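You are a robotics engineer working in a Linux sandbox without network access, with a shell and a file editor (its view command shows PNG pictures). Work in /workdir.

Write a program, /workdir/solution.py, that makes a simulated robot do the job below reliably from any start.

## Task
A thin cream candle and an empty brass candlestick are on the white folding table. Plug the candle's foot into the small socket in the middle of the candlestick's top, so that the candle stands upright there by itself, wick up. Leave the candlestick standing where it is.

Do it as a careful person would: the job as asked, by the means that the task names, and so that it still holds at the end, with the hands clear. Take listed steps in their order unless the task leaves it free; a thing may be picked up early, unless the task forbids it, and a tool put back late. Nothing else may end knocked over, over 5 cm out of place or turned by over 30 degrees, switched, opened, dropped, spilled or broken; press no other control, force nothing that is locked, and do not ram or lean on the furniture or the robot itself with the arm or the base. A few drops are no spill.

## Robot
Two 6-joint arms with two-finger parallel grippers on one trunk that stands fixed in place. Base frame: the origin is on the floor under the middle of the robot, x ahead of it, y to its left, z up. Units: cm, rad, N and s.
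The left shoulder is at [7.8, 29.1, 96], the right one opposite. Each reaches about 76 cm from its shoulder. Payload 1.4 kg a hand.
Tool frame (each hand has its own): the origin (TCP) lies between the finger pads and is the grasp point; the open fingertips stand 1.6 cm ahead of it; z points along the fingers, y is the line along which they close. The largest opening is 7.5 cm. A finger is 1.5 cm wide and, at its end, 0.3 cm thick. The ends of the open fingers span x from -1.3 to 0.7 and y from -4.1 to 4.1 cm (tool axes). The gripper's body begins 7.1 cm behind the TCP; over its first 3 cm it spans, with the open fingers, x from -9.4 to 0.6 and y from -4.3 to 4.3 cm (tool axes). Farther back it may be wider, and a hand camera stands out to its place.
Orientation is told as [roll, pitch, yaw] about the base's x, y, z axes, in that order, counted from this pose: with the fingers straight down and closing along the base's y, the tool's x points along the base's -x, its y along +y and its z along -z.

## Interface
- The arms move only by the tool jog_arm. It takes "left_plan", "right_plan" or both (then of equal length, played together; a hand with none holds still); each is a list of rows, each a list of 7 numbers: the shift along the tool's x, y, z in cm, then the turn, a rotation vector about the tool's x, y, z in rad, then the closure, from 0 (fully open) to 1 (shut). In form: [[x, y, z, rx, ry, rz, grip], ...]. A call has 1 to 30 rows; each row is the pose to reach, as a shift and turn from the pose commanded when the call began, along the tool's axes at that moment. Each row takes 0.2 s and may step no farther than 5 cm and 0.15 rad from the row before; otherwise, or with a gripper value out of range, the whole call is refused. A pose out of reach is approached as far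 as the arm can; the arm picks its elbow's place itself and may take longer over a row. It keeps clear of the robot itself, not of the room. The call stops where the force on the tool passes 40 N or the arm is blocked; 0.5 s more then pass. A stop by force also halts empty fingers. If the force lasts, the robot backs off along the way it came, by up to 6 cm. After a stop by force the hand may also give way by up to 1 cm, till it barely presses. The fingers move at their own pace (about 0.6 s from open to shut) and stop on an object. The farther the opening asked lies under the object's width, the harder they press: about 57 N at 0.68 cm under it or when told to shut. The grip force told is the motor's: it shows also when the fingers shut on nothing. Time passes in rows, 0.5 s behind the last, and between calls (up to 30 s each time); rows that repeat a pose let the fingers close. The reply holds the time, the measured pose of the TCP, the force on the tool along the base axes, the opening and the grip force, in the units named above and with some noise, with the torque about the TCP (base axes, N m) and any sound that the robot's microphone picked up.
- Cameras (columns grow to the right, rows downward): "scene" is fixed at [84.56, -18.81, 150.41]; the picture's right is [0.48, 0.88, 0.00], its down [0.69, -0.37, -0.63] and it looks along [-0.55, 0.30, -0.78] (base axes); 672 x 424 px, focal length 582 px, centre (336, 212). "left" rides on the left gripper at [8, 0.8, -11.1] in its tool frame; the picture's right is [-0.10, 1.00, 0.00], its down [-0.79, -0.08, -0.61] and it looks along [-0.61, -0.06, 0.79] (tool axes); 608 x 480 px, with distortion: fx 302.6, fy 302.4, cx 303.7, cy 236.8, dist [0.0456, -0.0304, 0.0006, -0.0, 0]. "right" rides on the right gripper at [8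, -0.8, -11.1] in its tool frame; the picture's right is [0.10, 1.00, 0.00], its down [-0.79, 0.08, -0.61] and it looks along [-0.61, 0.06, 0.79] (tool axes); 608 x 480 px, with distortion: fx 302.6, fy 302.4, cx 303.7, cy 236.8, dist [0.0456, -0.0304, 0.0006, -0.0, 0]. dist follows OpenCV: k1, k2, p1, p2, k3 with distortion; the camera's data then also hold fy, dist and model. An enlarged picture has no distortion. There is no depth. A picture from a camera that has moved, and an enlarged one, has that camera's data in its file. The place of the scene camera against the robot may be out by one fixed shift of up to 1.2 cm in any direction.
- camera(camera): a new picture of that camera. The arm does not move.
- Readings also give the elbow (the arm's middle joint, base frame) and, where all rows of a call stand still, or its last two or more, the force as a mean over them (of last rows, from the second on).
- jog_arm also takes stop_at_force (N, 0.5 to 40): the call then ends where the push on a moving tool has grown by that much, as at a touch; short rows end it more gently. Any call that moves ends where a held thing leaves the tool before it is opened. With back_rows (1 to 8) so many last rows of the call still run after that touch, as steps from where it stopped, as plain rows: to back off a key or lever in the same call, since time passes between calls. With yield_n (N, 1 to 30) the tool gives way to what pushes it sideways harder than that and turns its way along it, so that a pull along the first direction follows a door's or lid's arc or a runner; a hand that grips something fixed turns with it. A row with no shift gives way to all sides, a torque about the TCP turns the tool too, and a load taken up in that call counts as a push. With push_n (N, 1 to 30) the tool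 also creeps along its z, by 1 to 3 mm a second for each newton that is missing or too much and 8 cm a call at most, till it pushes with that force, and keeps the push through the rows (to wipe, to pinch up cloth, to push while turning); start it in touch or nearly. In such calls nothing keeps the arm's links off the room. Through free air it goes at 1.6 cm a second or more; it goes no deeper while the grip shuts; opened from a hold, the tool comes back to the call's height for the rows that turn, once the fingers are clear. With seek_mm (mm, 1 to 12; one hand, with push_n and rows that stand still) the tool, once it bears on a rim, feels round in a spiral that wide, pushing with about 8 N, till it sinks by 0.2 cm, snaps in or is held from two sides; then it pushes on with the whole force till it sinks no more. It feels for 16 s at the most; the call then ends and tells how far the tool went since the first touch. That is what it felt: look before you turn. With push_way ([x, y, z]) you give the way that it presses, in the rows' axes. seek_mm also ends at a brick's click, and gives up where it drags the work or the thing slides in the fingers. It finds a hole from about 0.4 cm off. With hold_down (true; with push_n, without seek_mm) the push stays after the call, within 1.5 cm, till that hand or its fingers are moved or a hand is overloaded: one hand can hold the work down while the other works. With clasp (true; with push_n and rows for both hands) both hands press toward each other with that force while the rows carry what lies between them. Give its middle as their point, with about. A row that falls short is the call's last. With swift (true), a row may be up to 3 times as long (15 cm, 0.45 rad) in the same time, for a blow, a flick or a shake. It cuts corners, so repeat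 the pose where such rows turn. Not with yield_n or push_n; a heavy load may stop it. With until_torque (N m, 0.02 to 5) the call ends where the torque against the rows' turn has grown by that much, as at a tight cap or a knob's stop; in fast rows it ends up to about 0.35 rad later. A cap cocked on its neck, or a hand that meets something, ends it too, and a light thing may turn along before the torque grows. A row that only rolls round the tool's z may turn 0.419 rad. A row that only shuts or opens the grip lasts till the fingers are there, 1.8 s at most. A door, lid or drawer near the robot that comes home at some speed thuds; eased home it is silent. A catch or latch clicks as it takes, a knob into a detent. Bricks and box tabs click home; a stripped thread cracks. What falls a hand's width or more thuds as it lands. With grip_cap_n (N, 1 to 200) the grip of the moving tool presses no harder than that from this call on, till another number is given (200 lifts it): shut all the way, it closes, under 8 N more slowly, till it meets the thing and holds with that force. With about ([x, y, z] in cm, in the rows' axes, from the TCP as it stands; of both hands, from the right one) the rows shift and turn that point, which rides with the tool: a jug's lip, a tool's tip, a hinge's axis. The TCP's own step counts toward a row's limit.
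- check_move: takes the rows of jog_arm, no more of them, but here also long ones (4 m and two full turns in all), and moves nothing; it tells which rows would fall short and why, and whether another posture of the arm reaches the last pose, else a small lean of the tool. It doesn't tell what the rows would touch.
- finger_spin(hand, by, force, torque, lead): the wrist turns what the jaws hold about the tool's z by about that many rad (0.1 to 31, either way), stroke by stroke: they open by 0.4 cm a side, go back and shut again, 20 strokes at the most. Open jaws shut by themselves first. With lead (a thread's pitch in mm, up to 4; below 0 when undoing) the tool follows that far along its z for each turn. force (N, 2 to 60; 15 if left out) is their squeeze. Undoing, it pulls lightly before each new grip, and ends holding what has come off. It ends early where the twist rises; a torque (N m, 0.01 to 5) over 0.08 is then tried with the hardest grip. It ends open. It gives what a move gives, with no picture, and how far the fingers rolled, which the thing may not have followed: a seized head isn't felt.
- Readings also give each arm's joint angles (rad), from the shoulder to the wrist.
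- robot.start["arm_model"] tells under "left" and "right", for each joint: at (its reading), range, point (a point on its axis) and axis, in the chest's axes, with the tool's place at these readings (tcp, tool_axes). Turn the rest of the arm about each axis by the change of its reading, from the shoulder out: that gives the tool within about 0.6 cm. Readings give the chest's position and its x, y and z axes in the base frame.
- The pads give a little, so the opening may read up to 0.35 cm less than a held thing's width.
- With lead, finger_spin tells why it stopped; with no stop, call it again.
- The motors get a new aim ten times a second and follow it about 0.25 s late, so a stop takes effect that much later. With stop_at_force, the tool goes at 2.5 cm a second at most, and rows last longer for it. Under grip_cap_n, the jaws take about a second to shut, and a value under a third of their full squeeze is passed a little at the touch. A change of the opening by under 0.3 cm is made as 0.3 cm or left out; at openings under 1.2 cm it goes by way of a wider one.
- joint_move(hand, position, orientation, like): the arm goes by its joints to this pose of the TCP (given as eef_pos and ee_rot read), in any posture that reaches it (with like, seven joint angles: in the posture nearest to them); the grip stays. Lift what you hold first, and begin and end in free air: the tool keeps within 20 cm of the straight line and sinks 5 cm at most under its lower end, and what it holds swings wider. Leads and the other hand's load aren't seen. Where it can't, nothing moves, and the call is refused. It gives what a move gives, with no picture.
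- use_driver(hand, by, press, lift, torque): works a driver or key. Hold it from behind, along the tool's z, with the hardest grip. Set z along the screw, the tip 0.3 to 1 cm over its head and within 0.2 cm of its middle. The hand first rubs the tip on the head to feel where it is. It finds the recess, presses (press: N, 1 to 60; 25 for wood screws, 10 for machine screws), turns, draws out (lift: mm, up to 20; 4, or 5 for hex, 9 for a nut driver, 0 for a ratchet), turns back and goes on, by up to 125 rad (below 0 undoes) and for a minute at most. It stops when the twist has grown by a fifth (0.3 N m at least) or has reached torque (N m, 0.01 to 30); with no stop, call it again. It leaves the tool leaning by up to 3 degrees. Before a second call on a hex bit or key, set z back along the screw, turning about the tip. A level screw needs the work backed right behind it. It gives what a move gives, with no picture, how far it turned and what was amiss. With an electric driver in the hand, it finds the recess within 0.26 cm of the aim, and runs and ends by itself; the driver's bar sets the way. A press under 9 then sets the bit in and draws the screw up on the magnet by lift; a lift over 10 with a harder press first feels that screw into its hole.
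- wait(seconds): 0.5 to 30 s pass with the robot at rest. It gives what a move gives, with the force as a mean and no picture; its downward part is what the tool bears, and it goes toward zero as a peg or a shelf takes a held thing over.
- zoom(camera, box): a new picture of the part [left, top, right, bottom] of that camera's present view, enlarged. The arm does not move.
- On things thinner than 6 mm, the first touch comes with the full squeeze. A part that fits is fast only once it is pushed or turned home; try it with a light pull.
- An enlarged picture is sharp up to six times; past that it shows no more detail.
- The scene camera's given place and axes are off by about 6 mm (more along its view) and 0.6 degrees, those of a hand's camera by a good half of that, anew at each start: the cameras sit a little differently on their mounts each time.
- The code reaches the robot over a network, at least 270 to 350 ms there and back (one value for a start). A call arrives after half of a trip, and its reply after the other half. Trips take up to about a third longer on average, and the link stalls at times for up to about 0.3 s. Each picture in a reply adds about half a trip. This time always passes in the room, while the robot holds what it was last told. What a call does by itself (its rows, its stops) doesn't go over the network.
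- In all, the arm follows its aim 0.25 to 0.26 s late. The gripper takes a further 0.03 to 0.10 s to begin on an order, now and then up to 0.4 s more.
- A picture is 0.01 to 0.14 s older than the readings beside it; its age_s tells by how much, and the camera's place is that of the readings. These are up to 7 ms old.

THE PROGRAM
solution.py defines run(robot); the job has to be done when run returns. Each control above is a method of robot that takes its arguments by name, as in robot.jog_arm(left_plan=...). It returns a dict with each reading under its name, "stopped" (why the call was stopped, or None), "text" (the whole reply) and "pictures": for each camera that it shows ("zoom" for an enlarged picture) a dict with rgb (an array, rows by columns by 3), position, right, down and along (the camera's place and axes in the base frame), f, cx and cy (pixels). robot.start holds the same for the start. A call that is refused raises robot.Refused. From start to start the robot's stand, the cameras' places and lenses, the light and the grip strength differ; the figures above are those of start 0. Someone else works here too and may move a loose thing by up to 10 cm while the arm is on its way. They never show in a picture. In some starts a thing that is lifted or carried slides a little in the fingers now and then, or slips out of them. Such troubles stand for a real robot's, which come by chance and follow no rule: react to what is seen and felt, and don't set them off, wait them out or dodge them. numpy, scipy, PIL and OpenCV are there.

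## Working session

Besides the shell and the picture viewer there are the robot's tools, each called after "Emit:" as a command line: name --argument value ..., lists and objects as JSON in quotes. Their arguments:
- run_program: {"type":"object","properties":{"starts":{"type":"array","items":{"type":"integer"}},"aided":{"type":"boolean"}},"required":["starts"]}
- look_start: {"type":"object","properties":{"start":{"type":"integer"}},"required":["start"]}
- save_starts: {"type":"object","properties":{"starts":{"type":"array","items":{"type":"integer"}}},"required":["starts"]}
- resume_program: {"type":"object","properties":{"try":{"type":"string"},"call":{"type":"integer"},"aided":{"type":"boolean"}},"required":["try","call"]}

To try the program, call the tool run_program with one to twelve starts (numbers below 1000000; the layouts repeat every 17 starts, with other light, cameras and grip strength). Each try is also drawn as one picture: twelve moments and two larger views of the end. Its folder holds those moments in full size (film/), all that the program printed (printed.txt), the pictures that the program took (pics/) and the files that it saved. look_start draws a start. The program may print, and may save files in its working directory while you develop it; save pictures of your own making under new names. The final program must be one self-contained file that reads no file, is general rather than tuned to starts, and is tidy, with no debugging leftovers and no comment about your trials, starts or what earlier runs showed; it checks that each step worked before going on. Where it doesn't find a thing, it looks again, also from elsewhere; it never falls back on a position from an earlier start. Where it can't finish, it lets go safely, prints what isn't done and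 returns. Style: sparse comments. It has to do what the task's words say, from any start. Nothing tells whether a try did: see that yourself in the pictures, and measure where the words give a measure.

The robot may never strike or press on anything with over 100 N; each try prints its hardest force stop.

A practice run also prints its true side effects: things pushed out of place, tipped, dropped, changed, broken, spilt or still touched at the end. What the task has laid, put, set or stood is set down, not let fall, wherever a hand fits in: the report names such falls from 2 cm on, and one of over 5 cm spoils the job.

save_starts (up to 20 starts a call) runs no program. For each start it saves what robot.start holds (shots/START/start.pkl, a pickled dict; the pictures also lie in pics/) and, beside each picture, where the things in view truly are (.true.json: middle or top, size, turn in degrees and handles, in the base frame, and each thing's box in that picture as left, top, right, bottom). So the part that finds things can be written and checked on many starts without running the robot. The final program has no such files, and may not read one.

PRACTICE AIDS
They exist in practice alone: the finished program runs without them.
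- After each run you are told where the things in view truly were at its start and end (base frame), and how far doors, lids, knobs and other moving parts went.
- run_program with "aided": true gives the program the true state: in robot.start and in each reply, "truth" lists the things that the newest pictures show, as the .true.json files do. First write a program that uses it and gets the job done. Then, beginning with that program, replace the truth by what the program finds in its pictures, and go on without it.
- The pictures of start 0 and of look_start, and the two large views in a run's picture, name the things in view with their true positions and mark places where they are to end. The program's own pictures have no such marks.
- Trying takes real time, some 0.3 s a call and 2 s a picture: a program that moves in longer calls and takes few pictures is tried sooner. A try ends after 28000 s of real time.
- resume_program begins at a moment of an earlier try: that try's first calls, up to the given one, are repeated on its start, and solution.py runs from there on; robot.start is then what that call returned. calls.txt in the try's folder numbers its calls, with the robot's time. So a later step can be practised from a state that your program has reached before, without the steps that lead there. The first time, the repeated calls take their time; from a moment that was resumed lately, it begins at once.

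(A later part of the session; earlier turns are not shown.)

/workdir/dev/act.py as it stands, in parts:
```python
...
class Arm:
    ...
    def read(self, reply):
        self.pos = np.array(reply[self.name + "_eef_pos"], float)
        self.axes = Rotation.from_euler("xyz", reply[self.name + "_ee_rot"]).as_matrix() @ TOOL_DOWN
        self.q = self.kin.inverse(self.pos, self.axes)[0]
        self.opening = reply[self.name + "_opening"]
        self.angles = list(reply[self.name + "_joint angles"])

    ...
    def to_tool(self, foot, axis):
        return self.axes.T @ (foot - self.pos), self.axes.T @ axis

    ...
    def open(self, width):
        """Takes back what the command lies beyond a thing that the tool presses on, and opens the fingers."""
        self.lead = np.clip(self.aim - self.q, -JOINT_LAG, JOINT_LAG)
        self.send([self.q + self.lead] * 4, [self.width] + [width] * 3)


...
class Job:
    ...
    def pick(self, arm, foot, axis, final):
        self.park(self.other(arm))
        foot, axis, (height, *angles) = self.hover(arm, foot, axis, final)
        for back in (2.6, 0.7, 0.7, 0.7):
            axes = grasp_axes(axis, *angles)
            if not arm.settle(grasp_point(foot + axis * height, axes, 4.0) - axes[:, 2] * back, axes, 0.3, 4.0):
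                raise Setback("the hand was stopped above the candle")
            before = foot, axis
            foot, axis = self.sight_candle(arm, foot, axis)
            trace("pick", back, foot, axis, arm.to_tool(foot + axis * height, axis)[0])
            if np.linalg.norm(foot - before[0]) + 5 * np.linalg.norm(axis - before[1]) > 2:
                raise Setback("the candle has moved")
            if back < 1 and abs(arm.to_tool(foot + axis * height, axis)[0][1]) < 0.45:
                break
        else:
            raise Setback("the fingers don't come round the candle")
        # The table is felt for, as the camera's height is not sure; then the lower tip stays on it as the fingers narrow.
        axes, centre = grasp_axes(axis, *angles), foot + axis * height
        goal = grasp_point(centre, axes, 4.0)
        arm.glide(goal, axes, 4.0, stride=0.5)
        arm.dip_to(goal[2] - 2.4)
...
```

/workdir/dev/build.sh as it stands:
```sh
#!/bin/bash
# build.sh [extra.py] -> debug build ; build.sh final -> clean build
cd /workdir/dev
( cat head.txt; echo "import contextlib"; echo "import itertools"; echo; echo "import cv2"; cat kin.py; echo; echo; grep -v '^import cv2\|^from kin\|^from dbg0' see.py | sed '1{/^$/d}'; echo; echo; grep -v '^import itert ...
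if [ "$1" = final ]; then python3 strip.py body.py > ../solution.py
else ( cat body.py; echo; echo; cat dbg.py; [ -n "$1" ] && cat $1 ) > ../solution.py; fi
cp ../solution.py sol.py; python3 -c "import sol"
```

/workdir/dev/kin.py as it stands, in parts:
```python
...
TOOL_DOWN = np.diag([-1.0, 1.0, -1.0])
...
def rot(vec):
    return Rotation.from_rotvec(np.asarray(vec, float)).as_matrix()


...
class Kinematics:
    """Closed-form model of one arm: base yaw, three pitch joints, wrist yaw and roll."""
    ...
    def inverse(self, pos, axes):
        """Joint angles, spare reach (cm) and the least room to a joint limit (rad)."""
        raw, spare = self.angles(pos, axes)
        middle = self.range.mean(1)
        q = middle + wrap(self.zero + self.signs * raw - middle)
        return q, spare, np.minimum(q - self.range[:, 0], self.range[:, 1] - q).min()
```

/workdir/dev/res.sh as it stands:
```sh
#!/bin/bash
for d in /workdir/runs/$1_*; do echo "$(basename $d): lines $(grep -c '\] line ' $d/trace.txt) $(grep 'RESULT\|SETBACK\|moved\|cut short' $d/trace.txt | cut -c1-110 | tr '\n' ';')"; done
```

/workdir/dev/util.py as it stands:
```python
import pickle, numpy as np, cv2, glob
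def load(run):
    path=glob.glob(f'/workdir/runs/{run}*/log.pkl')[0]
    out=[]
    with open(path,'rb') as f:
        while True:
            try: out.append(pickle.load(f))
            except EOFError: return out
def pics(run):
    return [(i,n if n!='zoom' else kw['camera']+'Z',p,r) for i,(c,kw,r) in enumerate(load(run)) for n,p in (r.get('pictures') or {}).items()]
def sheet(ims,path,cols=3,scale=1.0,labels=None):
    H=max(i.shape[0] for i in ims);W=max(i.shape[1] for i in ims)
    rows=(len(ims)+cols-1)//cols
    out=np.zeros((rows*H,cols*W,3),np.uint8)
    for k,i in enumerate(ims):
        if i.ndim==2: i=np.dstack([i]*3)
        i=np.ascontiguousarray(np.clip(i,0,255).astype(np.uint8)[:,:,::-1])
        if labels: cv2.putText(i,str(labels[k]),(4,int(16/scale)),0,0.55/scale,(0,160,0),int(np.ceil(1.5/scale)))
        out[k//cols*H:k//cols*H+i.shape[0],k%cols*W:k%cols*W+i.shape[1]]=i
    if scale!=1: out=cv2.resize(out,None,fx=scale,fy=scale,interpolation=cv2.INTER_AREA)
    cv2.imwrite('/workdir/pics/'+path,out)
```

View /workdir/runs/038_start80/film.png

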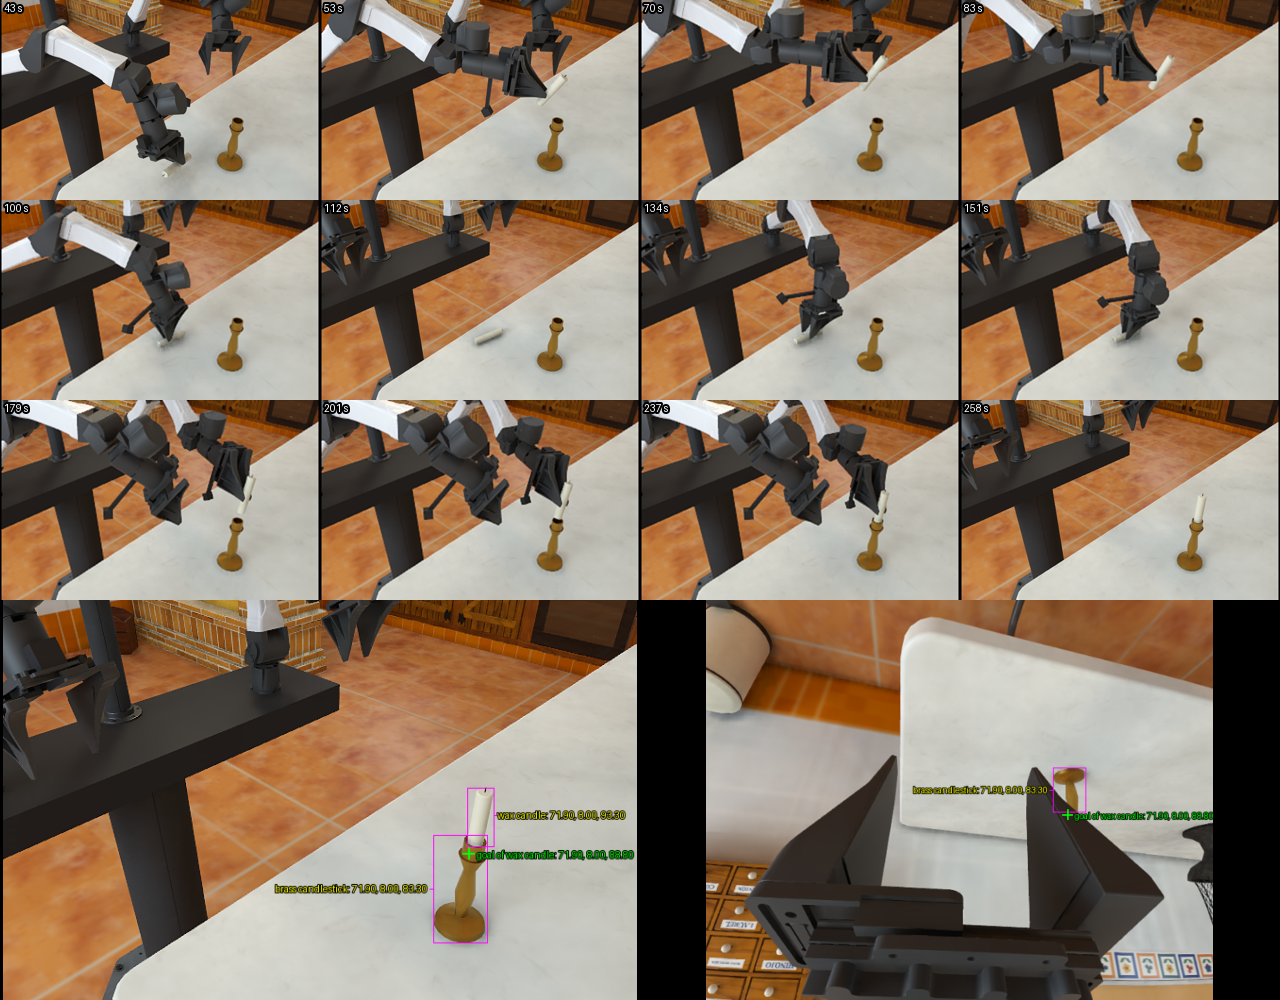

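View /workdir/runs/033_start84/film.png

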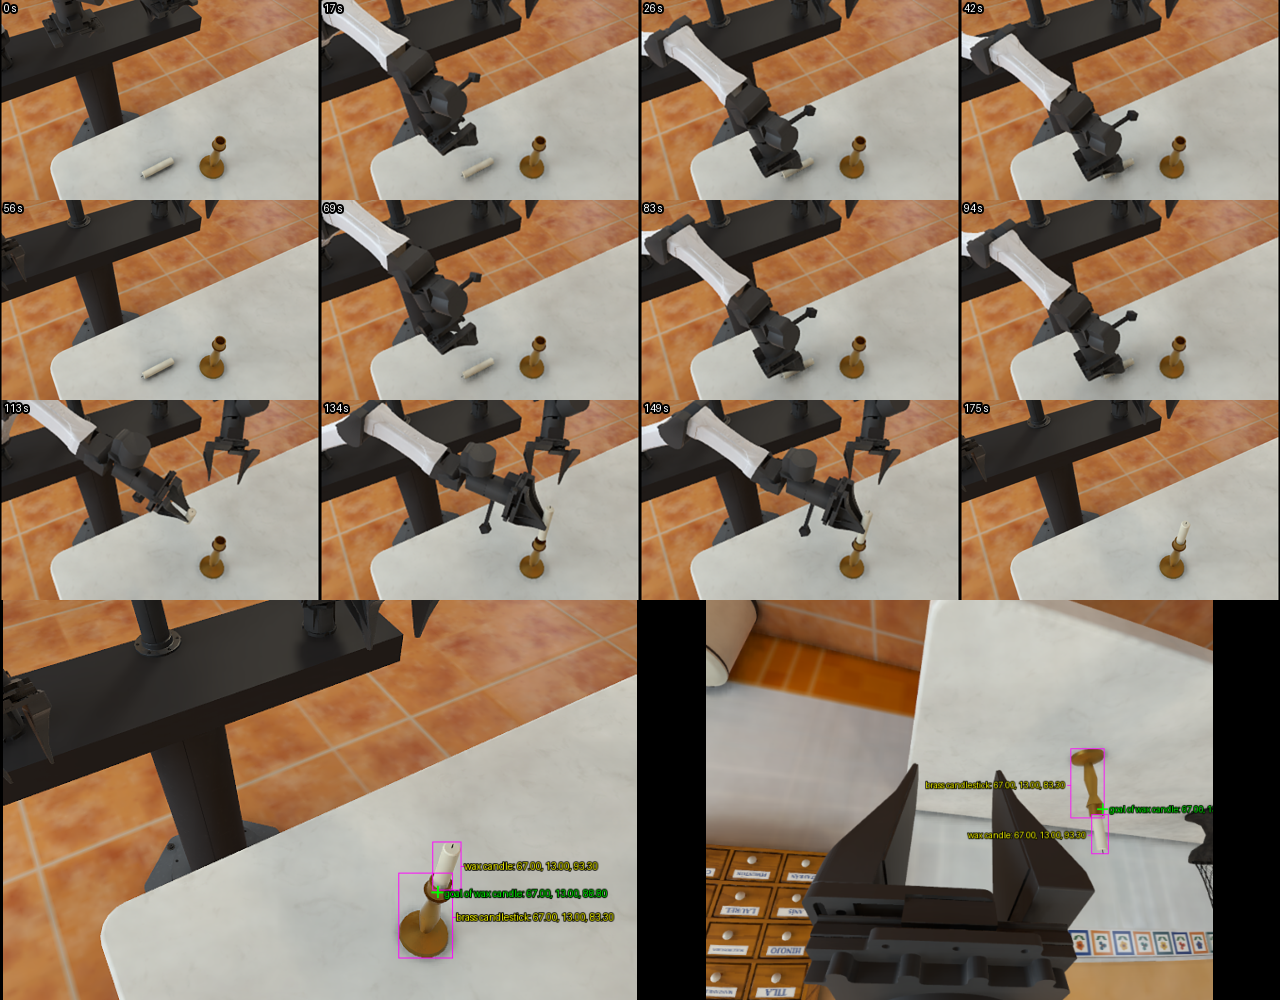

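```bash
cd /workdir/dev; python3 - <<'E'
from util import *
import os
ims=[];lab=[]
d='/workdir/runs/033_start82/film/'
for f in sorted(os.listdir(d)): ims.append(cv2.imread(d+f)[:,:,::-1]); lab.append('82 '+f)
sheet(ims,'a.png',cols=4,scale=0.5,labels=lab)
d='/workdir/runs/033_start84/pics/'
F=[f for f in sorted(os.listdir(d)) if f.endswith('right.png')][1:9]
sheet([cv2.imread(d+f)[:,:,::-1] for f in F],'b.png',cols=4,scale=0.55,labels=F)
E
```

```text
(no output)
```

View /workdir/pics/a.png

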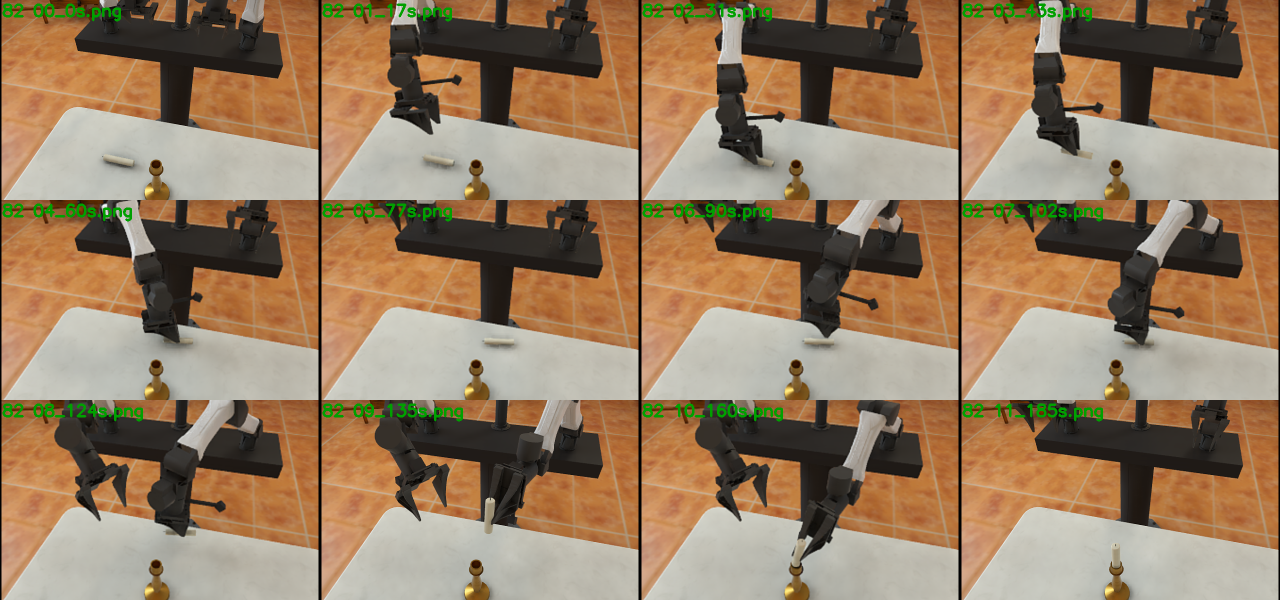

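View /workdir/pics/b.png

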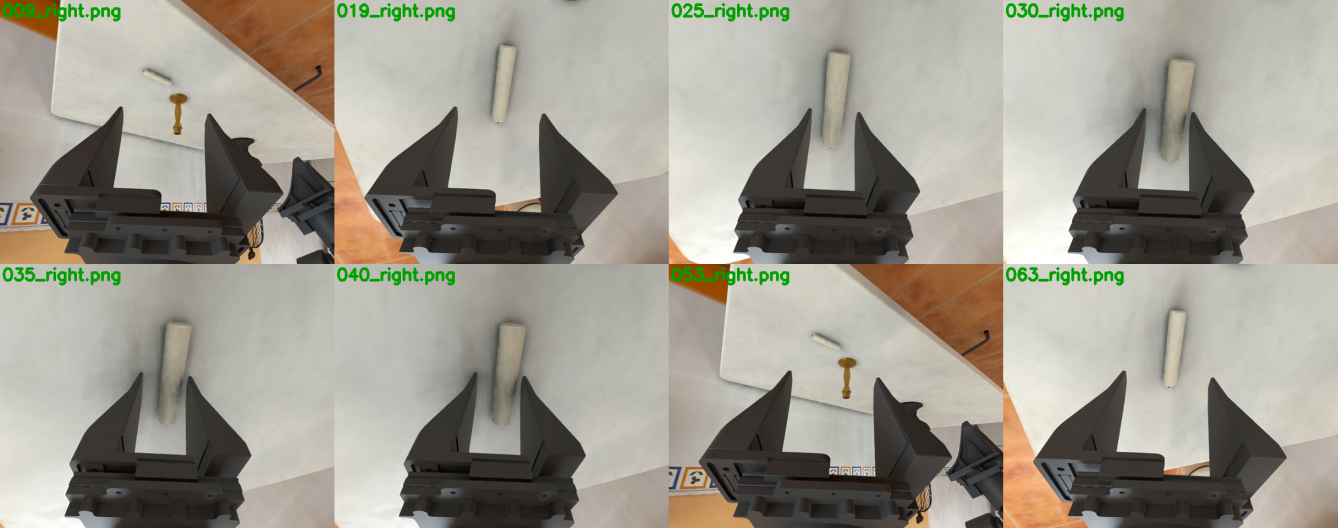

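```bash
cd /workdir/dev; python3 - <<'E'
s=open('act.py').read()
s=s.replace("for back in (2.6, 0.7, 0.7, 0.7):","for back, off_centre in ((2.6, 0), (0.7, 0.45), (0.7, 0.45), (0.7, 0.7)):")
s=s.replace("if back < 1 and abs(arm.to_tool(foot + axis * height, axis)[0][1]) < 0.45:","if abs(arm.to_tool(foot + axis * height, axis)[0][1]) < off_centre:")
open('act.py','w').write(s)
E
./build.sh
df -h /workdir | tail -1; du -sh /workdir/runs
```

```text
/dev/vda        252G  6.5G   75G   8% /
4.3G	/workdir/runs
```

Emit:
run_program --starts '[88,89,90,91,92,93,94,95,96,97,98,99]'

```text
start 88: the program ran to its end; ended at 118 s after 85 calls; force stops 0; side effects: none; picture: runs/039_start88/film.png
truly, at the start (base frame, cm): wax candle middle [60.0, -0.8, 77.0], turned 0.0 degrees; brass candlestick middle [67.0, 13.0, 83.3], turned 0.0 degrees
truly, at the end (base frame, cm): wax candle middle [67.0, 13.0, 93.3], turned 85.0 degrees; brass candlestick middle [67.0, 13.0, 83.3], turned 0.0 degrees
Done: the candle stands in the candlestick.

start 89: the program ran to its end; ended at 114 s after 80 calls; force stops 0; side effects: none; picture: runs/039_start89/film.png
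truly, at the start (base frame, cm): wax candle middle [55.0, -5.8, 77.0], turned 0.0 degrees; brass candlestick middle [62.0, 8.0, 83.3], turned 0.0 degrees
truly, at the end (base frame, cm): wax candle middle [62.0, 8.0, 93.3], turned 106.0 degrees; brass candlestick middle [62.0, 8.0, 83.3], turned 0.0 degrees
Done: the candle stands in the candlestick.

start 90: the program ran to its end; ended at 126 s after 87 calls; force stops 0; side effects: none; picture: runs/039_start90/film.png
truly, at the start (base frame, cm): wax candle middle [60.0, -5.8, 77.0], turned 0.0 degrees; brass candlestick middle [67.0, 8.0, 83.3], turned 0.0 degrees
truly, at the end (base frame, cm): wax candle middle [67.0, 8.0, 93.3], turned 92.0 degrees; brass candlestick middle [67.0, 8.0, 83.3], turned 0.0 degrees
Done: the candle stands in the candlestick.

start 91: the program ran to its end; ended at 197 s after 135 calls; force stops 0; side effects: none; picture: runs/039_start91/film.png
truly, at the start (base frame, cm): wax candle middle [65.0, -5.8, 77.0], turned 0.0 degrees; brass candlestick middle [72.0, 8.0, 83.3], turned 0.0 degrees
truly, at the end (base frame, cm): wax candle middle [72.0, 8.0, 93.3], turned 82.0 degrees; brass candlestick middle [72.0, 8.0, 83.3], turned 0.0 degrees
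Trying again: this hold doesn't serve for the socket
Done: the candle stands in the candlestick.

start 92: the program ran to its end; ended at 116 s after 78 calls; force stops 0; side effects: none; picture: runs/039_start92/film.png
truly, at the start (base frame, cm): wax candle middle [60.0, -0.8, 77.0], turned 0.0 degrees; brass candlestick middle [67.0, 13.0, 83.3], turned 0.0 degrees
truly, at the end (base frame, cm): wax candle middle [66.9, 13.0, 93.3], turned 80.0 degrees; brass candlestick middle [67.0, 13.0, 83.3], turned 0.0 degrees
Done: the candle stands in the candlestick.

start 93: the program ran to its end; ended at 110 s after 73 calls; force stops 0; side effects: none; picture: runs/039_start93/film.png
truly, at the start (base frame, cm): wax candle middle [55.0, -5.8, 77.0], turned 0.0 degrees; brass candlestick middle [62.0, 8.0, 83.3], turned 0.0 degrees
truly, at the end (base frame, cm): wax candle middle [62.0, 8.0, 93.3], turned 105.0 degrees; brass candlestick middle [62.0, 8.0, 83.3], turned 0.0 degrees
Done: the candle stands in the candlestick.

start 94: the program ran to its end; ended at 163 s after 116 calls; force stops 0; side effects: none; picture: runs/039_start94/film.png
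truly, at the start (base frame, cm): wax candle middle [60.0, -5.8, 77.0], turned 0.0 degrees; brass candlestick middle [67.0, 8.0, 83.3], turned 0.0 degrees
truly, at the end (base frame, cm): wax candle middle [66.9, 8.0, 93.3], turned 88.0 degrees; brass candlestick middle [67.0, 8.0, 83.3], turned 0.0 degrees
Trying again: can't see the candle over the socket
Done: the candle stands in the candlestick.

start 95: the program ran to its end; ended at 116 s after 80 calls; force stops 0; side effects: none; picture: runs/039_start95/film.png
truly, at the start (base frame, cm): wax candle middle [65.0, -5.8, 77.0], turned 0.0 degrees; brass candlestick middle [72.0, 8.0, 83.3], turned 0.0 degrees
truly, at the end (base frame, cm): wax candle middle [72.0, 8.0, 93.3], turned 80.0 degrees; brass candlestick middle [72.0, 8.0, 83.3], turned 0.0 degrees
Done: the candle stands in the candlestick.

start 96: the program ran to its end; ended at 196 s after 126 calls; force stops 0; side effects: none; picture: runs/039_start96/film.png
truly, at the start (base frame, cm): wax candle middle [60.0, -0.8, 77.0], turned 0.0 degrees; brass candlestick middle [67.0, 13.0, 83.3], turned 0.0 degrees
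truly, at the end (base frame, cm): wax candle middle [66.9, 13.0, 93.3], turned 53.0 degrees; brass candlestick middle [66.9, 13.0, 83.3], turned 0.0 degrees
Done: the candle stands in the candlestick.

start 97: the program ran to its end; ended at 237 s after 174 calls; force stops 0; side effects: none; picture: runs/039_start97/film.png
truly, at the start (base frame, cm): wax candle middle [65.0, -5.8, 77.0], turned 0.0 degrees; brass candlestick middle [72.0, 8.0, 83.3], turned 0.0 degrees
truly, at the end (base frame, cm): wax candle middle [71.8, 8.1, 93.3], turned 139.0 degrees; brass candlestick middle [71.8, 8.1, 83.3], turned 0.0 degrees
Done: the candle stands in the candlestick.

start 98: the program ran to its end; ended at 117 s after 79 calls; force stops 0; side effects: none; picture: runs/039_start98/film.png
truly, at the start (base frame, cm): wax candle middle [60.0, -0.8, 77.0], turned 0.0 degrees; brass candlestick middle [67.0, 13.0, 83.3], turned 0.0 degrees
truly, at the end (base frame, cm): wax candle middle [67.0, 13.0, 93.3], turned 103.0 degrees; brass candlestick middle [67.0, 13.0, 83.3], turned 0.0 degrees
Done: the candle stands in the candlestick.

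start 99: the program ran to its end; ended at 112 s after 81 calls; force stops 0; side effects: none; picture: runs/039_start99/film.png
truly, at the start (base frame, cm): wax candle middle [65.0, -5.8, 77.0], turned 0.0 degrees; brass candlestick middle [72.0, 8.0, 83.3], turned 0.0 degrees
truly, at the end (base frame, cm): wax candle middle [72.0, 8.0, 93.3], turned 77.0 degrees; brass candlestick middle [72.0, 8.0, 83.3], turned 0.0 degrees
Done: the candle stands in the candlestick.
```

```bash
cd /workdir/dev; ./res.sh 039; for s in 91 96 97; do echo == $s; grep 'grasp\|hover\|\] lay\|SETBACK\|survey' ../runs/039_start$s/trace.txt | cut -c1-130; done; grep '\] held' ../runs/039_start91/trace.txt | head -3;  echo == 94; grep -B9 'SETBACK' ../runs/039_start94/trace.txt | cut -c1-160
```

```text
039_start88: lines 5 [79 102.1] RESULT True 2.15;
039_start89: lines 4 [73 97.0] RESULT True 2.23;
039_start90: lines 4 [81 110.0] RESULT True 2.33;
039_start91: lines 4 [34 42.9] SETBACK this hold doesn't serve for the socket;[129 180.5] RESULT True 2.12;
039_start92: lines 3 [71 97.2] RESULT True 2.25;
039_start93: lines 4 [66 91.8] RESULT True 2.29;
039_start94: lines 4 [51 66.4] SETBACK can't see the candle over the socket;[110 147.3] RESULT True 2.14;
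039_start95: lines 4 [73 97.7] RESULT True 2.01;
039_start96: lines 4 [119 177.7] RESULT True 2.26;
039_start97: lines 8 [53 75.2] right cut short None (row 1 (row 1: the arm can't take that pose from this posture; short by 0.0 cm ;[127 173.8] RESULT False 2.05;[168 220.4] RESULT True 2.26;
039_start98: lines 4 [72 98.7] RESULT True 2.19;
039_start99: lines 4 [75 96.1] RESULT True 2.20;
== 91
[10 9.4] survey [73.55  5.81 90.7 ] ([65.29 -1.7  77.  ] [-0.07 -1.   -0.  ] True)
[10 9.4] grasp True right 39.42
[19 19.0] hover 33.64 (4.30 0.12 0.42 1) [65.94 -0.9  77.38] [-0.07 -1.   -0.04]
[34 42.9] SETBACK this hold doesn't serve for the socket
[34 42.9] lay 809 11.69 [ 56. -23.  77.] [-0.5   0.87 -0.  ]
[63 96.3] survey [73.58  5.81 90.7 ] ([ 57.85 -26.59  77.  ] [-0.53  0.85  0.  ] True)
[63 96.3] grasp True right 8.30
[71 103.2] hover 7.12 (4.30 0.00 0.00 1) [ 58.11 -27.2   76.8 ] [-0.5   0.86 -0.01]
== 96
[7 8.5] survey [68.39 13.76 90.7 ] ([62.85  6.46 77.  ] [-0.03 -1.   -0.  ] True)
[7 8.5] grasp True left 49.18
[7 8.5] grasp False left 27.19
[12 18.2] hover 19.15 (4.75 0.42 -0.21 -1) [60.23  3.86 77.8 ] [ 0.05 -1.    0.03]
[32 46.4] lay 552 7.40 [54. 19. 77.] [0.17 0.98 0.  ]
[55 92.2] survey [68.39 13.76 90.7 ] ([54.41 15.47 77.  ] [0.24 0.97 0.  ] True)
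[55 92.2] grasp True left 5.05
[59 100.1] hover 1.50 (4.30 0.12 0.00 1) [54.02 14.47 77.26] [0.18 0.98 0.01]
== 97
[9 10.1] survey [72.39  9.36 90.7 ] ([65.3  -1.38 77.  ] [ 0.01 -1.    0.  ] True)
[9 10.1] grasp True right 53.07
[9 10.1] grasp False right 29.88
[18 18.8] hover 24.06 (4.75 0.21 0.42 1) [64.83 -0.8  77.74] [ 0.03 -1.   -0.04]
[36 47.0] lay 633 25.54 [54.  9. 77.] [ 0.17 -0.98 -0.  ]
[64 90.8] survey [72.15  9.7  90.7 ] ([52.47 12.97 77.  ] [ 0.05 -1.    0.  ] True)
[64 90.8] grasp True left 8.40
[73 99.5] hover 6.17 (4.30 0.00 0.14 1) [53.31 12.45 77.57] [-0.02 -1.   -0.  ]
[34 42.9] held ([ 4.63 -0.    2.23] [-0.98 -0.01 -0.18]) depth 1.41 1.86
[87 128.9] held ([4.17 0.   0.97] [-1.   -0.01 -0.01]) depth 0.91 1.86
[92 142.9] held ([ 4.17 -0.01  0.95] [-1.   -0.   -0.01]) depth 0.90 1.86
== 94
[44 66.4]       fit find stick left s0.87 t0.88 cup0.93 [67.1   7.61 91.5 ] [-0.16  0.16 57.3 ]
[45 66.4]       fit find stick scene s0.45 t0.79 cup0.83 [66.06  7.   91.63] [ 0.33  0.22 57.29]
[47 66.4]       fit find stick scene s0.40 t0.78 cup0.83 [66.06  7.06 91.55] [ 0.38  0.3  57.29]
[48 66.4]       fit find stick scene s0.44 t0.79 cup0.92 [66.06  6.99 91.64] [ 0.44  0.24 57.29]
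[49 66.4]       fit find stick scene s0.40 t0.79 cup0.83 [66.07  7.12 91.47] [ 0.41  0.36 57.29]
[50 66.4]       fit hold candle right s0.65 t0.60 low1.00 top0.86 e1.0/0.0 [62.7   4.74 96.07] [ 0.94  0.71 57.28]
[50 66.4] held ([4.23 0.49 1.45] [-0.99  0.01 -0.13]) depth 0.90 1.89
[51 66.4]       fit side stick left s0.94 t0.87 cup0.93 [66.97  7.72 91.52] [-0.45  0.32 57.29]
[51 66.4]       fit side candle left s0.62 t0.82 low1.00 top0.29 e0.3/1.0 [63.17  4.23 94.88] [ 4.91  0.17 57.08]
[51 66.4] SETBACK can't see the candle over the socket
```

```bash
cd /workdir/dev; grep -A22 '\] landed' ../runs/039_start97/trace.txt | cut -c1-150 | head -64; grep 'cut short' ../runs/039_start97/trace.txt
```

```text
[118 165.3] landed [-0.1  -0.12  0.16]
[119 166.6] right [-0.1  -0.08  0.06]
[120 167.8] right [-0.06  0.02 -0.13]
[121 169.0] right [-0.08  0.13 -0.64]
[122 170.2] right [-0.09  0.08 -0.86]
[123 171.4] right [-0.12  0.06 -1.33]
[124 172.6] right [-0.18  0.01 -1.89]
[125 173.8] push [-0.15  0.17 -1.95]
[126 173.8]       fit seat stick left s0.70 t0.90 cup0.12 [71.26  8.02 92.08] [-3.67 -1.06 57.17]
[126 173.8]       fit top candle left s0.50 t0.60 low0.00 top0.48 e0.0/1.0 [71.54  7.97 89.86] [-3.3  -0.62 57.2 ]
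[127 173.8]       fit seat stick right s0.51 t0.98 cup0.13 [73.05  9.82 92.09] [-3.13 -2.53 57.15]
[127 173.8]       fit top candle right s0.73 t0.61 low0.00 top1.00 e0.0/1.0 [72.33  8.87 90.49] [-2.   -2.4  57.21]
[127 173.8]    top right [ 0.07 -0.05  8.02] (0.74 0.10)
[127 173.8] seated (1.48)
[127 173.8] RESULT False 2.05
[137 187.5] line False [-0.02  0.24  0.  ] 1.01 10.29
[141 192.6]       fit hold candle left s0.58 t0.69 low0.81 top0.63 e0.9/0.0 [71.54  7.95 93.37] [-0.87  8.36 56.68]
[141 192.6] held ([4.35 0.38 0.8 ] [-1.   -0.01  0.  ]) depth 0.81 1.86
[142 192.6]       fit side stick right s0.76 t0.80 cup0.86 [72.14  8.56 92.62] [-2.59 -1.52 57.22]
[142 192.6]       fit side candle right s0.79 t0.64 low1.00 top0.95 e1.0/1.0 [72.1   8.24 93.95] [ 0.57  9.86 56.44]
[142 192.6]       fit own stick left s1.00 t0.92 cup1.00 [71.41  8.32 92.02] [-3.47 -1.25 57.18]
[142 192.6]    sighting [ 0.03 -0.29  1.34] [ 3.11 11.35] [ 0.58  0.79 -0.19] 30.19
[142 192.6]    sighting [ 0.21 -0.35  1.36] [2.56 9.6 ] [ 0.93 -0.3   0.21] 11.83
--
[159 211.7] landed [-0.1  -0.12  0.02]
[160 212.9] right [-0.09 -0.09 -0.19]
[161 214.2] right [-0.09  0.09 -0.5 ]
[162 215.4] right [-0.06  0.15 -0.77]
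[163 216.6] right [-0.07  0.11 -0.99]
[164 217.9] right [-0.07  0.14 -1.43]
[165 219.1] right [-0.11  0.04 -2.18]
[166 220.4] push [-0.11  0.02 -2.24]
[167 220.4]       fit seat stick left s0.67 t0.89 cup0.06 [71.31  8.21 92.06] [-3.46 -1.22 57.18]
[167 220.4]       fit top candle left s0.40 t0.60 low0.00 top0.43 e0.0/1.0 [71.58  8.12 89.83] [-3.22 -0.84 57.2 ]
[168 220.4]       fit seat stick right s0.48 t0.96 cup0.13 [72.75  9.45 92.22] [-3.25 -2.92 57.13]
[168 220.4]       fit top candle right s0.71 t0.60 low0.00 top1.00 e0.0/1.0 [72.26  8.8  90.47] [-1.81 -2.78 57.2 ]
[168 220.4]    top right [ 0.11 -0.08  7.84] (0.73 0.06)
[168 220.4] seated (1.66)
[168 220.4] RESULT True 2.26
[171 227.1]       fit seat stick left s0.89 t0.94 cup0.75 [71.54  8.77 92.52] [-3.44 -1.39 57.18]
[171 227.1]       fit top candle left s0.74 t0.99 low0.00 top0.73 e0.0/1.0 [71.71  8.78 90.36] [-3.57 -1.49 57.16]
[171 227.1]    top left [-0.02 -0.04  7.3 ] (0.33 0.02)
[172 227.1]       fit seat stick right s0.48 t0.88 cup0.33 [72.52  9.05 92.38] [-3.12 -2.86 57.14]
[172 227.1]       fit top candle right s1.00 t0.84 low0.00 top1.00 e0.0/1.0 [72.34  8.77 90.44] [-3.23 -1.97 57.17]
[172 227.1]    top right [-0.1   0.07  7.6 ] (0.74 0.10)
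[172 227.1] seated (2.20 1.90)
[172 227.1] travel right [ 35.66 -25.47 103.  ] 1.05 0 (4.50 4.50)
[53 75.2] right cut short None (row 1 (row 1: the arm can't take that pose from this posture; short by 0.0 cm and 0.087 rad))
```

```bash
cd /workdir/dev; grep -h -B2 -A2 'cut short' ../runs/038*/trace.txt ../runs/039*/trace.txt | cut -c1-170; grep -l 'cut short' ../runs/02[1-9]*/trace.txt ../runs/03*/trace.txt | wc -l;  grep -h 'cut short' ../runs/02[1-9]*/trace.txt ../runs/03*/trace.txt | cut -c1-150 | head -20; python3 - <<'E'
from util import *
np.set_printoptions(precision=3,suppress=True,linewidth=200)
L=load('039_start97')
print(np.array(L[0][2]['arm_model']['right']['range']).T)
for i in range(49,57):
    n,kw,r=L[i]; print(i,n,len(kw.get('right_plan',[])),r.get('right_joint angles'),r.get('right_eef_pos'),r.get('right_opening'))
print(np.array(L[53][1]['right_plan'])[:3]); print(L[53][2]['text'][:600])
E
```

```text
[18 82.8] travel right [52.85  1.22 83.12] 2.34 0 (4.50 4.50)
[31 101.0] lower [0.02 0.25 0.53]
[32 103.1] right cut short None (row 1 (row 1: the arm can't take that pose from this posture; short by 0.0 cm and 0.052 rad))
[34 107.3] anchor [  -5.   38. -173.  156.  -14.   -9.] [ 1.  0.  6. -4. -0.  0.]
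[34 107.3] travel right [ 35.66 -25.44 103.  ] 4.16 0 (4.50 4.50)
--
[36 47.0] travel right [53.12  8.1  83.23] 1.42 0 (4.50 4.50)
[52 73.1] lower [0.09 0.25 0.19]
[53 75.2] right cut short None (row 1 (row 1: the arm can't take that pose from this posture; short by 0.0 cm and 0.087 rad))
[55 79.3] anchor [   1.   33. -200.  201.    5.   -6.] [ 1.  2.  2. -0. -1.  0.]
[55 79.3] travel right [ 35.66 -25.47 103.  ] 2.37 0 (4.50 4.50)
8
[28 40.5] right cut short stopped in row 7 (right hand): the held thing left the tool; the commanded pose is now the measured one ()
[73 121.3] right cut short stopped in row 14 (left hand): the arm was blocked (arm near the other arm); the commanded pose is now the measured one ()
[78 130.5] right cut short None (row 13 (row 13: the arm would meet the other arm; short by 1.2 cm and 0.035 rad))
[84 140.6] right cut short None (row 13 (row 13: the arm would meet the other arm; short by 1.6 cm and 0.052 rad))
[124 208.7] right cut short None (row 13 (row 13: the arm would meet the other arm; short by 0.4 cm and 0.017 rad))
[130 219.1] right cut short None (row 13 (row 13: the arm would meet the other arm; short by 0.5 cm and 0.017 rad))
[136 229.4] right cut short None (row 13 (row 13: the arm would meet the other arm; short by 0.7 cm and 0.017 rad))
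[53 87.8] left cut short stopped in row 8 (left hand): the held thing left the tool; the commanded pose is now the measured one ()
[25 36.4] right cut short stopped in row 1 (right hand): the held thing left the tool; the commanded pose is now the measured one ()
[64 92.2] right cut short None (row 1 (row 1: the arm can't take that pose from this posture; short by 0.0 cm and 0.07 rad))
[53 77.2] right cut short None (row 1 (row 1: joint 6 at its end (1 is at the shoulder); short by 0.0 cm and 0.07 rad))
[32 103.1] right cut short None (row 1 (row 1: the arm can't take that pose from this posture; short by 0.0 cm and 0.052 rad))
[53 75.2] right cut short None (row 1 (row 1: the arm can't take that pose from this posture; short by 0.0 cm and 0.087 rad))
[[-2.583 -1.536  0.     0.035 -1.536  0.035 -2.059]
 [ 3.019  2.059  0.     3.054  1.536  3.107  2.059]]
49 jog_arm 1 [0.588, 1.124, 0.0, 1.005, 0.572, 1.466, 1.962] [53.79, 8.82, 79.0] 1.86
50 jog_arm 1 [0.586, 1.129, 0.0, 0.995, 0.576, 1.463, 1.962] [53.96, 8.79, 78.93] 1.86
51 jog_arm 1 [0.586, 1.131, 0.0, 0.997, 0.565, 1.464, 1.962] [54.02, 8.95, 78.95] 1.86
52 jog_arm 1 [0.588, 1.133, 0.0, 0.995, 0.567, 1.464, 1.962] [53.99, 8.98, 78.92] 1.86
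53 jog_arm 6 [0.588, 1.127, 0.0, 0.991, 0.574, 1.464, 1.962] [54.02, 9.0, 79.21] 1.96
54 jog_arm 11 [0.565, 0.819, 0.0, 1.408, 0.436, 1.445, 1.948] [50.41, 5.51, 83.82] 3.17
55 joint_move 0 [0.567, 0.819, 0.0, 1.412, 0.435, 1.447, 1.95] [50.3, 5.52, 83.65] 3.17
56 jog_arm 22 [0.155, -0.195, 0.0, 1.838, 0.97, 1.574, 0.003] [35.72, -25.42, 103.13] 3.17
[[ 0.     0.     0.     0.     0.     0.     0.733]
 [ 0.013  0.019 -0.051  0.    -0.     0.     0.693]
 [ 0.449  0.805 -1.132 -0.02   0.008 -0.002  0.653]]
t: 75.2
left_eef_pos: [35.58, 25.66, 103.08]
left_ee_rot: [0.009, -0.525, -0.15]
left_force: [0.2, -0.1, 1.1]
left_torque: [0.01, 0.04, 0.03]
left_opening: 7.5
left_gripper_force: 0.1
left_joint angles: [0.15, -0.199, 0.0, 1.841, 0.974, 1.58, 0.0]
left_elbow: [2.82, 30.49, 121.9]
right_eef_pos: [54.02, 9.0, 79.21]
right_ee_rot: [0.386, 0.257, -1.3]
right_force: [2.5, 1.5, 1.4]
right_torque: [-0.02, 0.08, 0.02]
right_opening: 1.96
right_gripper_force: 0.6
right_joint angles: [0.588, 1.127, 0.0, 0.991, 0.574, 1.464, 1.962]
right_elbow: [27.49, -15.59, 107.3]
right hand out of reach, approached a
```

```bash
cd /workdir/dev; python3 - <<'E'
from util import *
import os
np.set_printoptions(precision=3,suppress=True,linewidth=200)
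lo=np.full(7,9.);hi=np.full(7,9.); rows=[]
for d in sorted(glob.glob('/workdir/runs/02[1-9]*')+glob.glob('/workdir/runs/03*')):
    if not os.path.exists(d+'/log.pkl'): continue
    L=load(os.path.basename(d))
    for h in ('left','right'):
        if 'arm_model' not in L[0][2]: continue
        R=np.array(L[0][2]['arm_model'][h]['range'])
        Q=np.array([r[h+'_joint angles'] for _,_,r in L if h+'_joint angles' in r])
        a,b=(Q-R[:,0]).min(0),(R[:,1]-Q).min(0); lo=np.minimum(lo,a); hi=np.minimum(hi,b)
        m=np.minimum(a,b)[[0,1,4,5,6]]
        if m.min()<0.13: rows.append((os.path.basename(d),h,a[[4,6]],b[[4,6]]))
print(lo,hi)
for r in rows: print(*r)
E
```

```text
[2.021 1.293 0.    0.455 0.089 0.876 0.019] [ 1.816  0.637  0.     0.701 -0.005  0.899  0.015]
021_start22 left [1.852 1.591] [0.005 1.567]
021_start22 right [0.751 1.891] [0.032 0.137]
021_start24 left [1.831 1.57 ] [0.028 1.652]
021_start24 right [0.915 1.822] [0.009 0.109]
021_start25 left [1.829 1.572] [0.007 1.347]
021_start25 right [0.74  1.843] [0.023 0.148]
021_start26 left [1.859 1.598] [0.012 1.584]
021_start26 right [0.7   1.853] [0.026 0.171]
021_start28 left [1.852 1.586] [0.021 1.375]
021_start28 right [0.847 1.914] [0.498 0.036]
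021_start29 left [1.922 1.616] [0.012 1.586]
021_start29 right [0.609 1.862] [0.012 0.153]
021_start30 left [1.859 1.588] [0.009 1.565]
021_start30 right [0.953 1.898] [0.482 0.071]
021_start31 left [1.897 1.616] [-0.002  1.356]
021_start31 right [0.723 1.9  ] [0.007 0.127]
021_start32 left [1.847 1.593] [0.004 1.59 ]
021_start32 right [0.88  1.884] [0.011 0.064]
022_start21 left [1.826 1.553] [0.021 1.377]
022_start21 right [0.63  1.839] [0.023 0.146]
022_start23 left [0.278 1.113] [0.018 1.363]
022_start23 right [2.088 1.64 ] [0.019 0.015]
022_start33 left [1.833 1.579] [0.007 1.565]
022_start33 right [0.937 1.921] [0.007 0.047]
022_start34 left [1.831 1.581] [0.019 1.375]
022_start34 right [0.775 1.504] [0.035 0.155]
022_start35 left [1.843 1.59 ] [0.014 1.361]
022_start35 right [0.794 1.815] [0.009 0.125]
022_start36 left [0.122 1.11 ] [0.011 1.356]
022_start36 right [2.074 1.637] [0.018 0.111]
022_start37 left [1.852 1.593] [0.025 1.389]
022_start37 right [0.979 1.886] [0.012 0.062]
022_start38 left [3.063 2.773] [0.009 1.345]
022_start38 right [3.054 2.752] [0.018 1.366]
022_start44 left [1.903 1.619] [-0.005  1.343]
022_start44 right [0.927 1.502] [0.039 0.085]
023_start38 left [1.826 1.56 ] [0.009 1.345]
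023_start38 right [0.696 1.85 ] [0.018 0.104]
023_start39 left [1.869 1.596] [0.018 1.375]
023_start39 right [0.691 1.888] [0.032 0.151]
023_start41 left [1.836 1.581] [0.025 1.628]
023_start41 right [0.902 1.829] [0.005 0.04 ]
023_start42 left [1.822 1.56 ] [0.002 1.357]
023_start42 right [0.731 1.846] [0.019 0.179]
023_start43 left [1.854 1.593] [0.012 1.586]
023_start43 right [0.717 1.848] [0.023 0.143]
023_start45 left [1.843 1.588] [0.018 1.595]
023_start45 right [0.943 1.907] [0.498 0.04 ]
023_start47 left [1.833 1.588] [0.026 1.626]
023_start47 right [0.988 1.9  ] [0.482 0.059]
023_start48 left [1.934 1.621] [0.012 1.391]
023_start48 right [0.887 1.5  ] [0.044 0.148]
023_start49 left [1.847 1.583] [0.021 1.637]
023_start49 right [0.882 1.884] [0.492 0.061]
023_start50 left [1.845 1.595] [0.028 1.654]
023_start50 right [0.937 1.911] [0.021 0.047]
023_start51 left [1.831 1.569] [0.018 1.6  ]
023_start51 right [0.77  1.839] [0.005 0.15 ]
023_start52 left [1.836 1.588] [0.014 1.361]
023_start52 right [0.791 1.816] [0.016 0.162]
024_start21 left [1.82  1.551] [0.021 1.377]
024_start21 right [0.653 1.82 ] [0.023 0.146]
024_start27 left [0.353 1.118] [-0.     1.583]
024_start27 right [2.014 1.502] [0.04  0.068]
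024_start39 left [1.857 1.596] [0.018 1.375]
024_start39 right [0.719 1.89 ] [0.032 0.155]
024_start45 left [1.845 1.586] [0.018 1.595]
024_start45 right [0.866 1.914] [0.498 0.038]
024_start46 left [0.272 1.026] [0.035 1.911]
024_start46 right [2.114 1.499] [0.042 0.071]
024_start53 left [0.328 1.19 ] [0.012 1.357]
024_start53 right [2.124 1.638] [0.014 0.075]
025_start54 left [1.843 1.591] [0.025 1.385]
025_start54 right [0.719 1.89 ] [0.021 0.073]
025_start55 left [1.826 1.563] [0.012 1.352]
025_start55 right [0.703 1.502] [0.04 0.16]
025_start56 left [1.84  0.961] [0.007 1.347]
025_start56 right [0.679 1.886] [0.03  0.134]
025_start57 left [1.904 1.607] [0.011 1.349]
025_start57 right [0.848 1.895] [0.012 0.122]
025_start58 left [1.831 1.579] [0.016 1.595]
025_start58 right [0.915 0.137] [0.436 0.071]
025_start59 left [1.822 1.569] [0.004 1.361]
025_start59 right [0.766 1.841] [0.021 0.181]
025_start60 left [1.833 1.586] [0.011 1.579]
025_start60 right [0.684 0.436] [0.021 0.2  ]
025_start61 left [2.508 2.056] [0.009 1.382]
025_start61 right [2.365 2.059] [0.014 0.125]
025_start62 left [0.429 1.333] [0.03  1.651]
025_start62 right [2.06  1.635] [0.012 0.031]
025_start63 left [0.253 1.034] [0.012 1.359]
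025_start63 right [1.883 1.605] [0.009 0.061]
025_start64 left [0.089 1.036] [0.026 1.626]
025_start64 right [1.461 1.64 ] [0.016 0.029]
025_start65 left [1.937 1.624] [0.009 1.382]
025_start65 right [0.676 1.827] [0.007 0.109]
031_start1058 left [1.834 1.57 ] [0.021 1.377]
031_start1058 right [0.698 1.815] [0.009 0.169]
031_start1071 left [1.827 1.565] [0.021 1.375]
031_start1071 right [0.728 1.504] [0.037 0.171]
031_start1084 left [1.834 1.588] [0.009 1.567]
031_start1084 right [0.986 1.857] [0.457 0.059]
031_start1098 left [1.978 1.633] [-0.003  1.572]
031_start1098 right [0.693 1.884] [0.026 0.022]
031_start61 left [0.395 0.919] [0.009 0.144]
031_start61 right [2.072 1.64 ] [0.014 0.139]
032_start66 left [0.464 1.591] [0.007 0.181]
032_start66 right [1.403 1.638] [0.492 0.071]
032_start67 left [0.684 0.019] [0.012 1.584]
032_start67 right [1.391 1.64 ] [0.009 0.045]
032_start68 left [0.606 1.567] [0.011 0.209]
032_start68 right [0.92  1.609] [0.004 0.183]
032_start69 left [0.752 0.361] [0.023 1.385]
032_start69 right [1.361 1.623] [0.014 0.179]
032_start70 left [1.91  1.616] [0.012 1.359]
032_start70 right [1.299 1.5  ] [0.044 0.12 ]
032_start71 left [0.461 0.319] [0.009 1.57 ]
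032_start71 right [1.445 1.64 ] [0.461 0.062]
032_start72 left [1.819 1.56 ] [0.026 1.387]
032_start72 right [0.965 2.056] [0.011 0.151]
032_start73 left [1.862 1.591] [0.016 1.368]
032_start73 right [0.96  2.042] [0.03  0.132]
032_start74 left [1.904 1.61 ] [0.016 1.359]
032_start74 right [1.538 2.05 ] [0.014 0.087]
032_start75 left [1.843 1.593] [0.026 1.392]
032_start75 right [1.201 2.049] [0.019 0.052]
034_start80 left [1.913 1.614] [0.016 1.364]
034_start80 right [0.58  1.865] [0.019 0.146]
038_start80 left [0.639 1.612] [0.016 0.329]
038_start80 right [0.78  1.195] [0.019 1.368]
039_start88 left [1.861 1.588] [0.016 1.596]
039_start88 right [0.909 1.876] [0.018 0.069]
039_start89 left [1.829 1.56 ] [0.009 1.574]
039_start89 right [0.707 1.502] [0.044 0.185]
039_start90 left [1.843 1.59 ] [0.009 1.354]
039_start90 right [0.695 1.879] [0.032 0.137]
039_start91 left [1.972 1.621] [0.011 1.572]
039_start91 right [0.674 0.153] [0.011 0.101]
039_start92 left [1.843 1.584] [0.023 1.385]
039_start92 right [0.934 1.83 ] [0.005 0.054]
039_start93 left [1.831 1.569] [0.011 1.602]
039_start93 right [0.667 1.504] [0.04  0.094]
039_start94 left [1.84  1.584] [0.007 1.347]
039_start94 right [0.754 1.837] [0.026 0.179]
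039_start95 left [1.979 1.63 ] [0.002 1.588]
039_start95 right [0.717 1.502] [0.037 0.04 ]
039_start96 left [0.566 0.804] [0.028 0.034]
039_start97 left [0.478 0.996] [0.011 1.579]
039_start97 right [1.971 1.64 ] [0.009 0.097]
039_start98 left [1.838 1.577] [0.025 1.384]
039_start98 right [0.965 1.893] [0.004 0.059]
039_start99 left [1.93  1.617] [-0.005  1.345]
039_start99 right [0.676 1.5  ] [0.044 0.106]
```

```bash
cd /workdir/dev; python3 - <<'E'
from util import *
from kin import *
np.set_printoptions(precision=3,suppress=True,linewidth=200)
for run,k0,k in (('038_start80',18,32),('039_start97',36,53)):
    L=load(run); s=L[0][2]; K=Kinematics(s['arm_model']['right'],np.array(s['chest position']))
    print(run); print([ (a,b) for a,b in L[k][2].items() if 'reach' in a])
    j=max([i for i in range(k) if L[i][0]=='joint_move' and L[i][1]['hand']=='right'],default=0)
    if j: p=np.array(L[j][1]['position']); A=Rotation.from_euler('xyz',L[j][1]['orientation']).as_matrix()@TOOL_DOWN
    else: p=np.array(s['right_eef_pos']); A=Rotation.from_euler('xyz',s['right_ee_rot']).as_matrix()@TOOL_DOWN
    for i in range(j+1,k+1):
        n,kw,r=L[i]
        if n=='jog_arm' and 'right_plan' in kw:
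            row=np.array(kw['right_plan'][-1 if i<k else 0]); p=p+A@row[:3]; A=A@rot(row[3:6])
            q=np.array(r['right_joint angles'])[[0,1,3,4,5,6]]
            if i in(k0+1,k0+2,k0+3,k-4,k-1,k): print(i,'cmd',K.inverse(p,A)[0],'cmd-q',K.inverse(p,A)[0]-q)
E
```

```text
038_start80
[('right hand out of reach, approached as far as the arm can', "row 1 (row 1: the arm can't take that pose from this posture; short by 0.0 cm and 0.052 rad)")]
19 cmd [ 0.599  0.982  1.012  0.717  1.394 -0.851] cmd-q [ 0.004  0.019 -0.023  0.014 -0.006 -0.003]
20 cmd [ 0.599  1.067  0.94   0.692  1.395 -0.841] cmd-q [ 0.002  0.011 -0.011 -0.006 -0.005  0.002]
21 cmd [ 0.599  1.074  0.94   0.692  1.395 -0.841] cmd-q [ 0.002  0.018 -0.011  0.006 -0.005  0.002]
28 cmd [ 0.599  1.123  0.94   0.692  1.395 -0.841] cmd-q [ 0.     0.03  -0.001  0.01  -0.005 -0.   ]
31 cmd [ 0.599  1.144  0.94   0.692  1.395 -0.841] cmd-q [ 0.002  0.046  0.008  0.004 -0.005 -0.   ]
32 cmd [ 0.599  1.144  0.94   0.692  1.395 -0.841] cmd-q [ 0.002  0.05   0.008 -0.001 -0.006 -0.   ]
039_start97
[('right hand out of reach, approached as far as the arm can', "row 1 (row 1: the arm can't take that pose from this posture; short by 0.0 cm and 0.087 rad)")]
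37 cmd [0.59  0.982 1.089 0.602 1.485 1.961] cmd-q [ 0.002 -0.023  0.014 -0.016 -0.002 -0.001]
38 cmd [0.591 1.081 1.012 0.582 1.474 1.96 ] cmd-q [ 0.003  0.006  0.003 -0.011 -0.003 -0.   ]
39 cmd [0.591 1.088 1.012 0.582 1.474 1.96 ] cmd-q [ 0.001  0.011  0.001 -0.001 -0.003 -0.   ]
49 cmd [0.591 1.158 1.012 0.582 1.474 1.96 ] cmd-q [ 0.003  0.034  0.007  0.01   0.008 -0.002]
52 cmd [0.591 1.179 1.012 0.582 1.474 1.96 ] cmd-q [ 0.003  0.046  0.017  0.015  0.01  -0.002]
53 cmd [0.591 1.179 1.012 0.582 1.474 1.96 ] cmd-q [ 0.003  0.052  0.021  0.008  0.01  -0.002]
```

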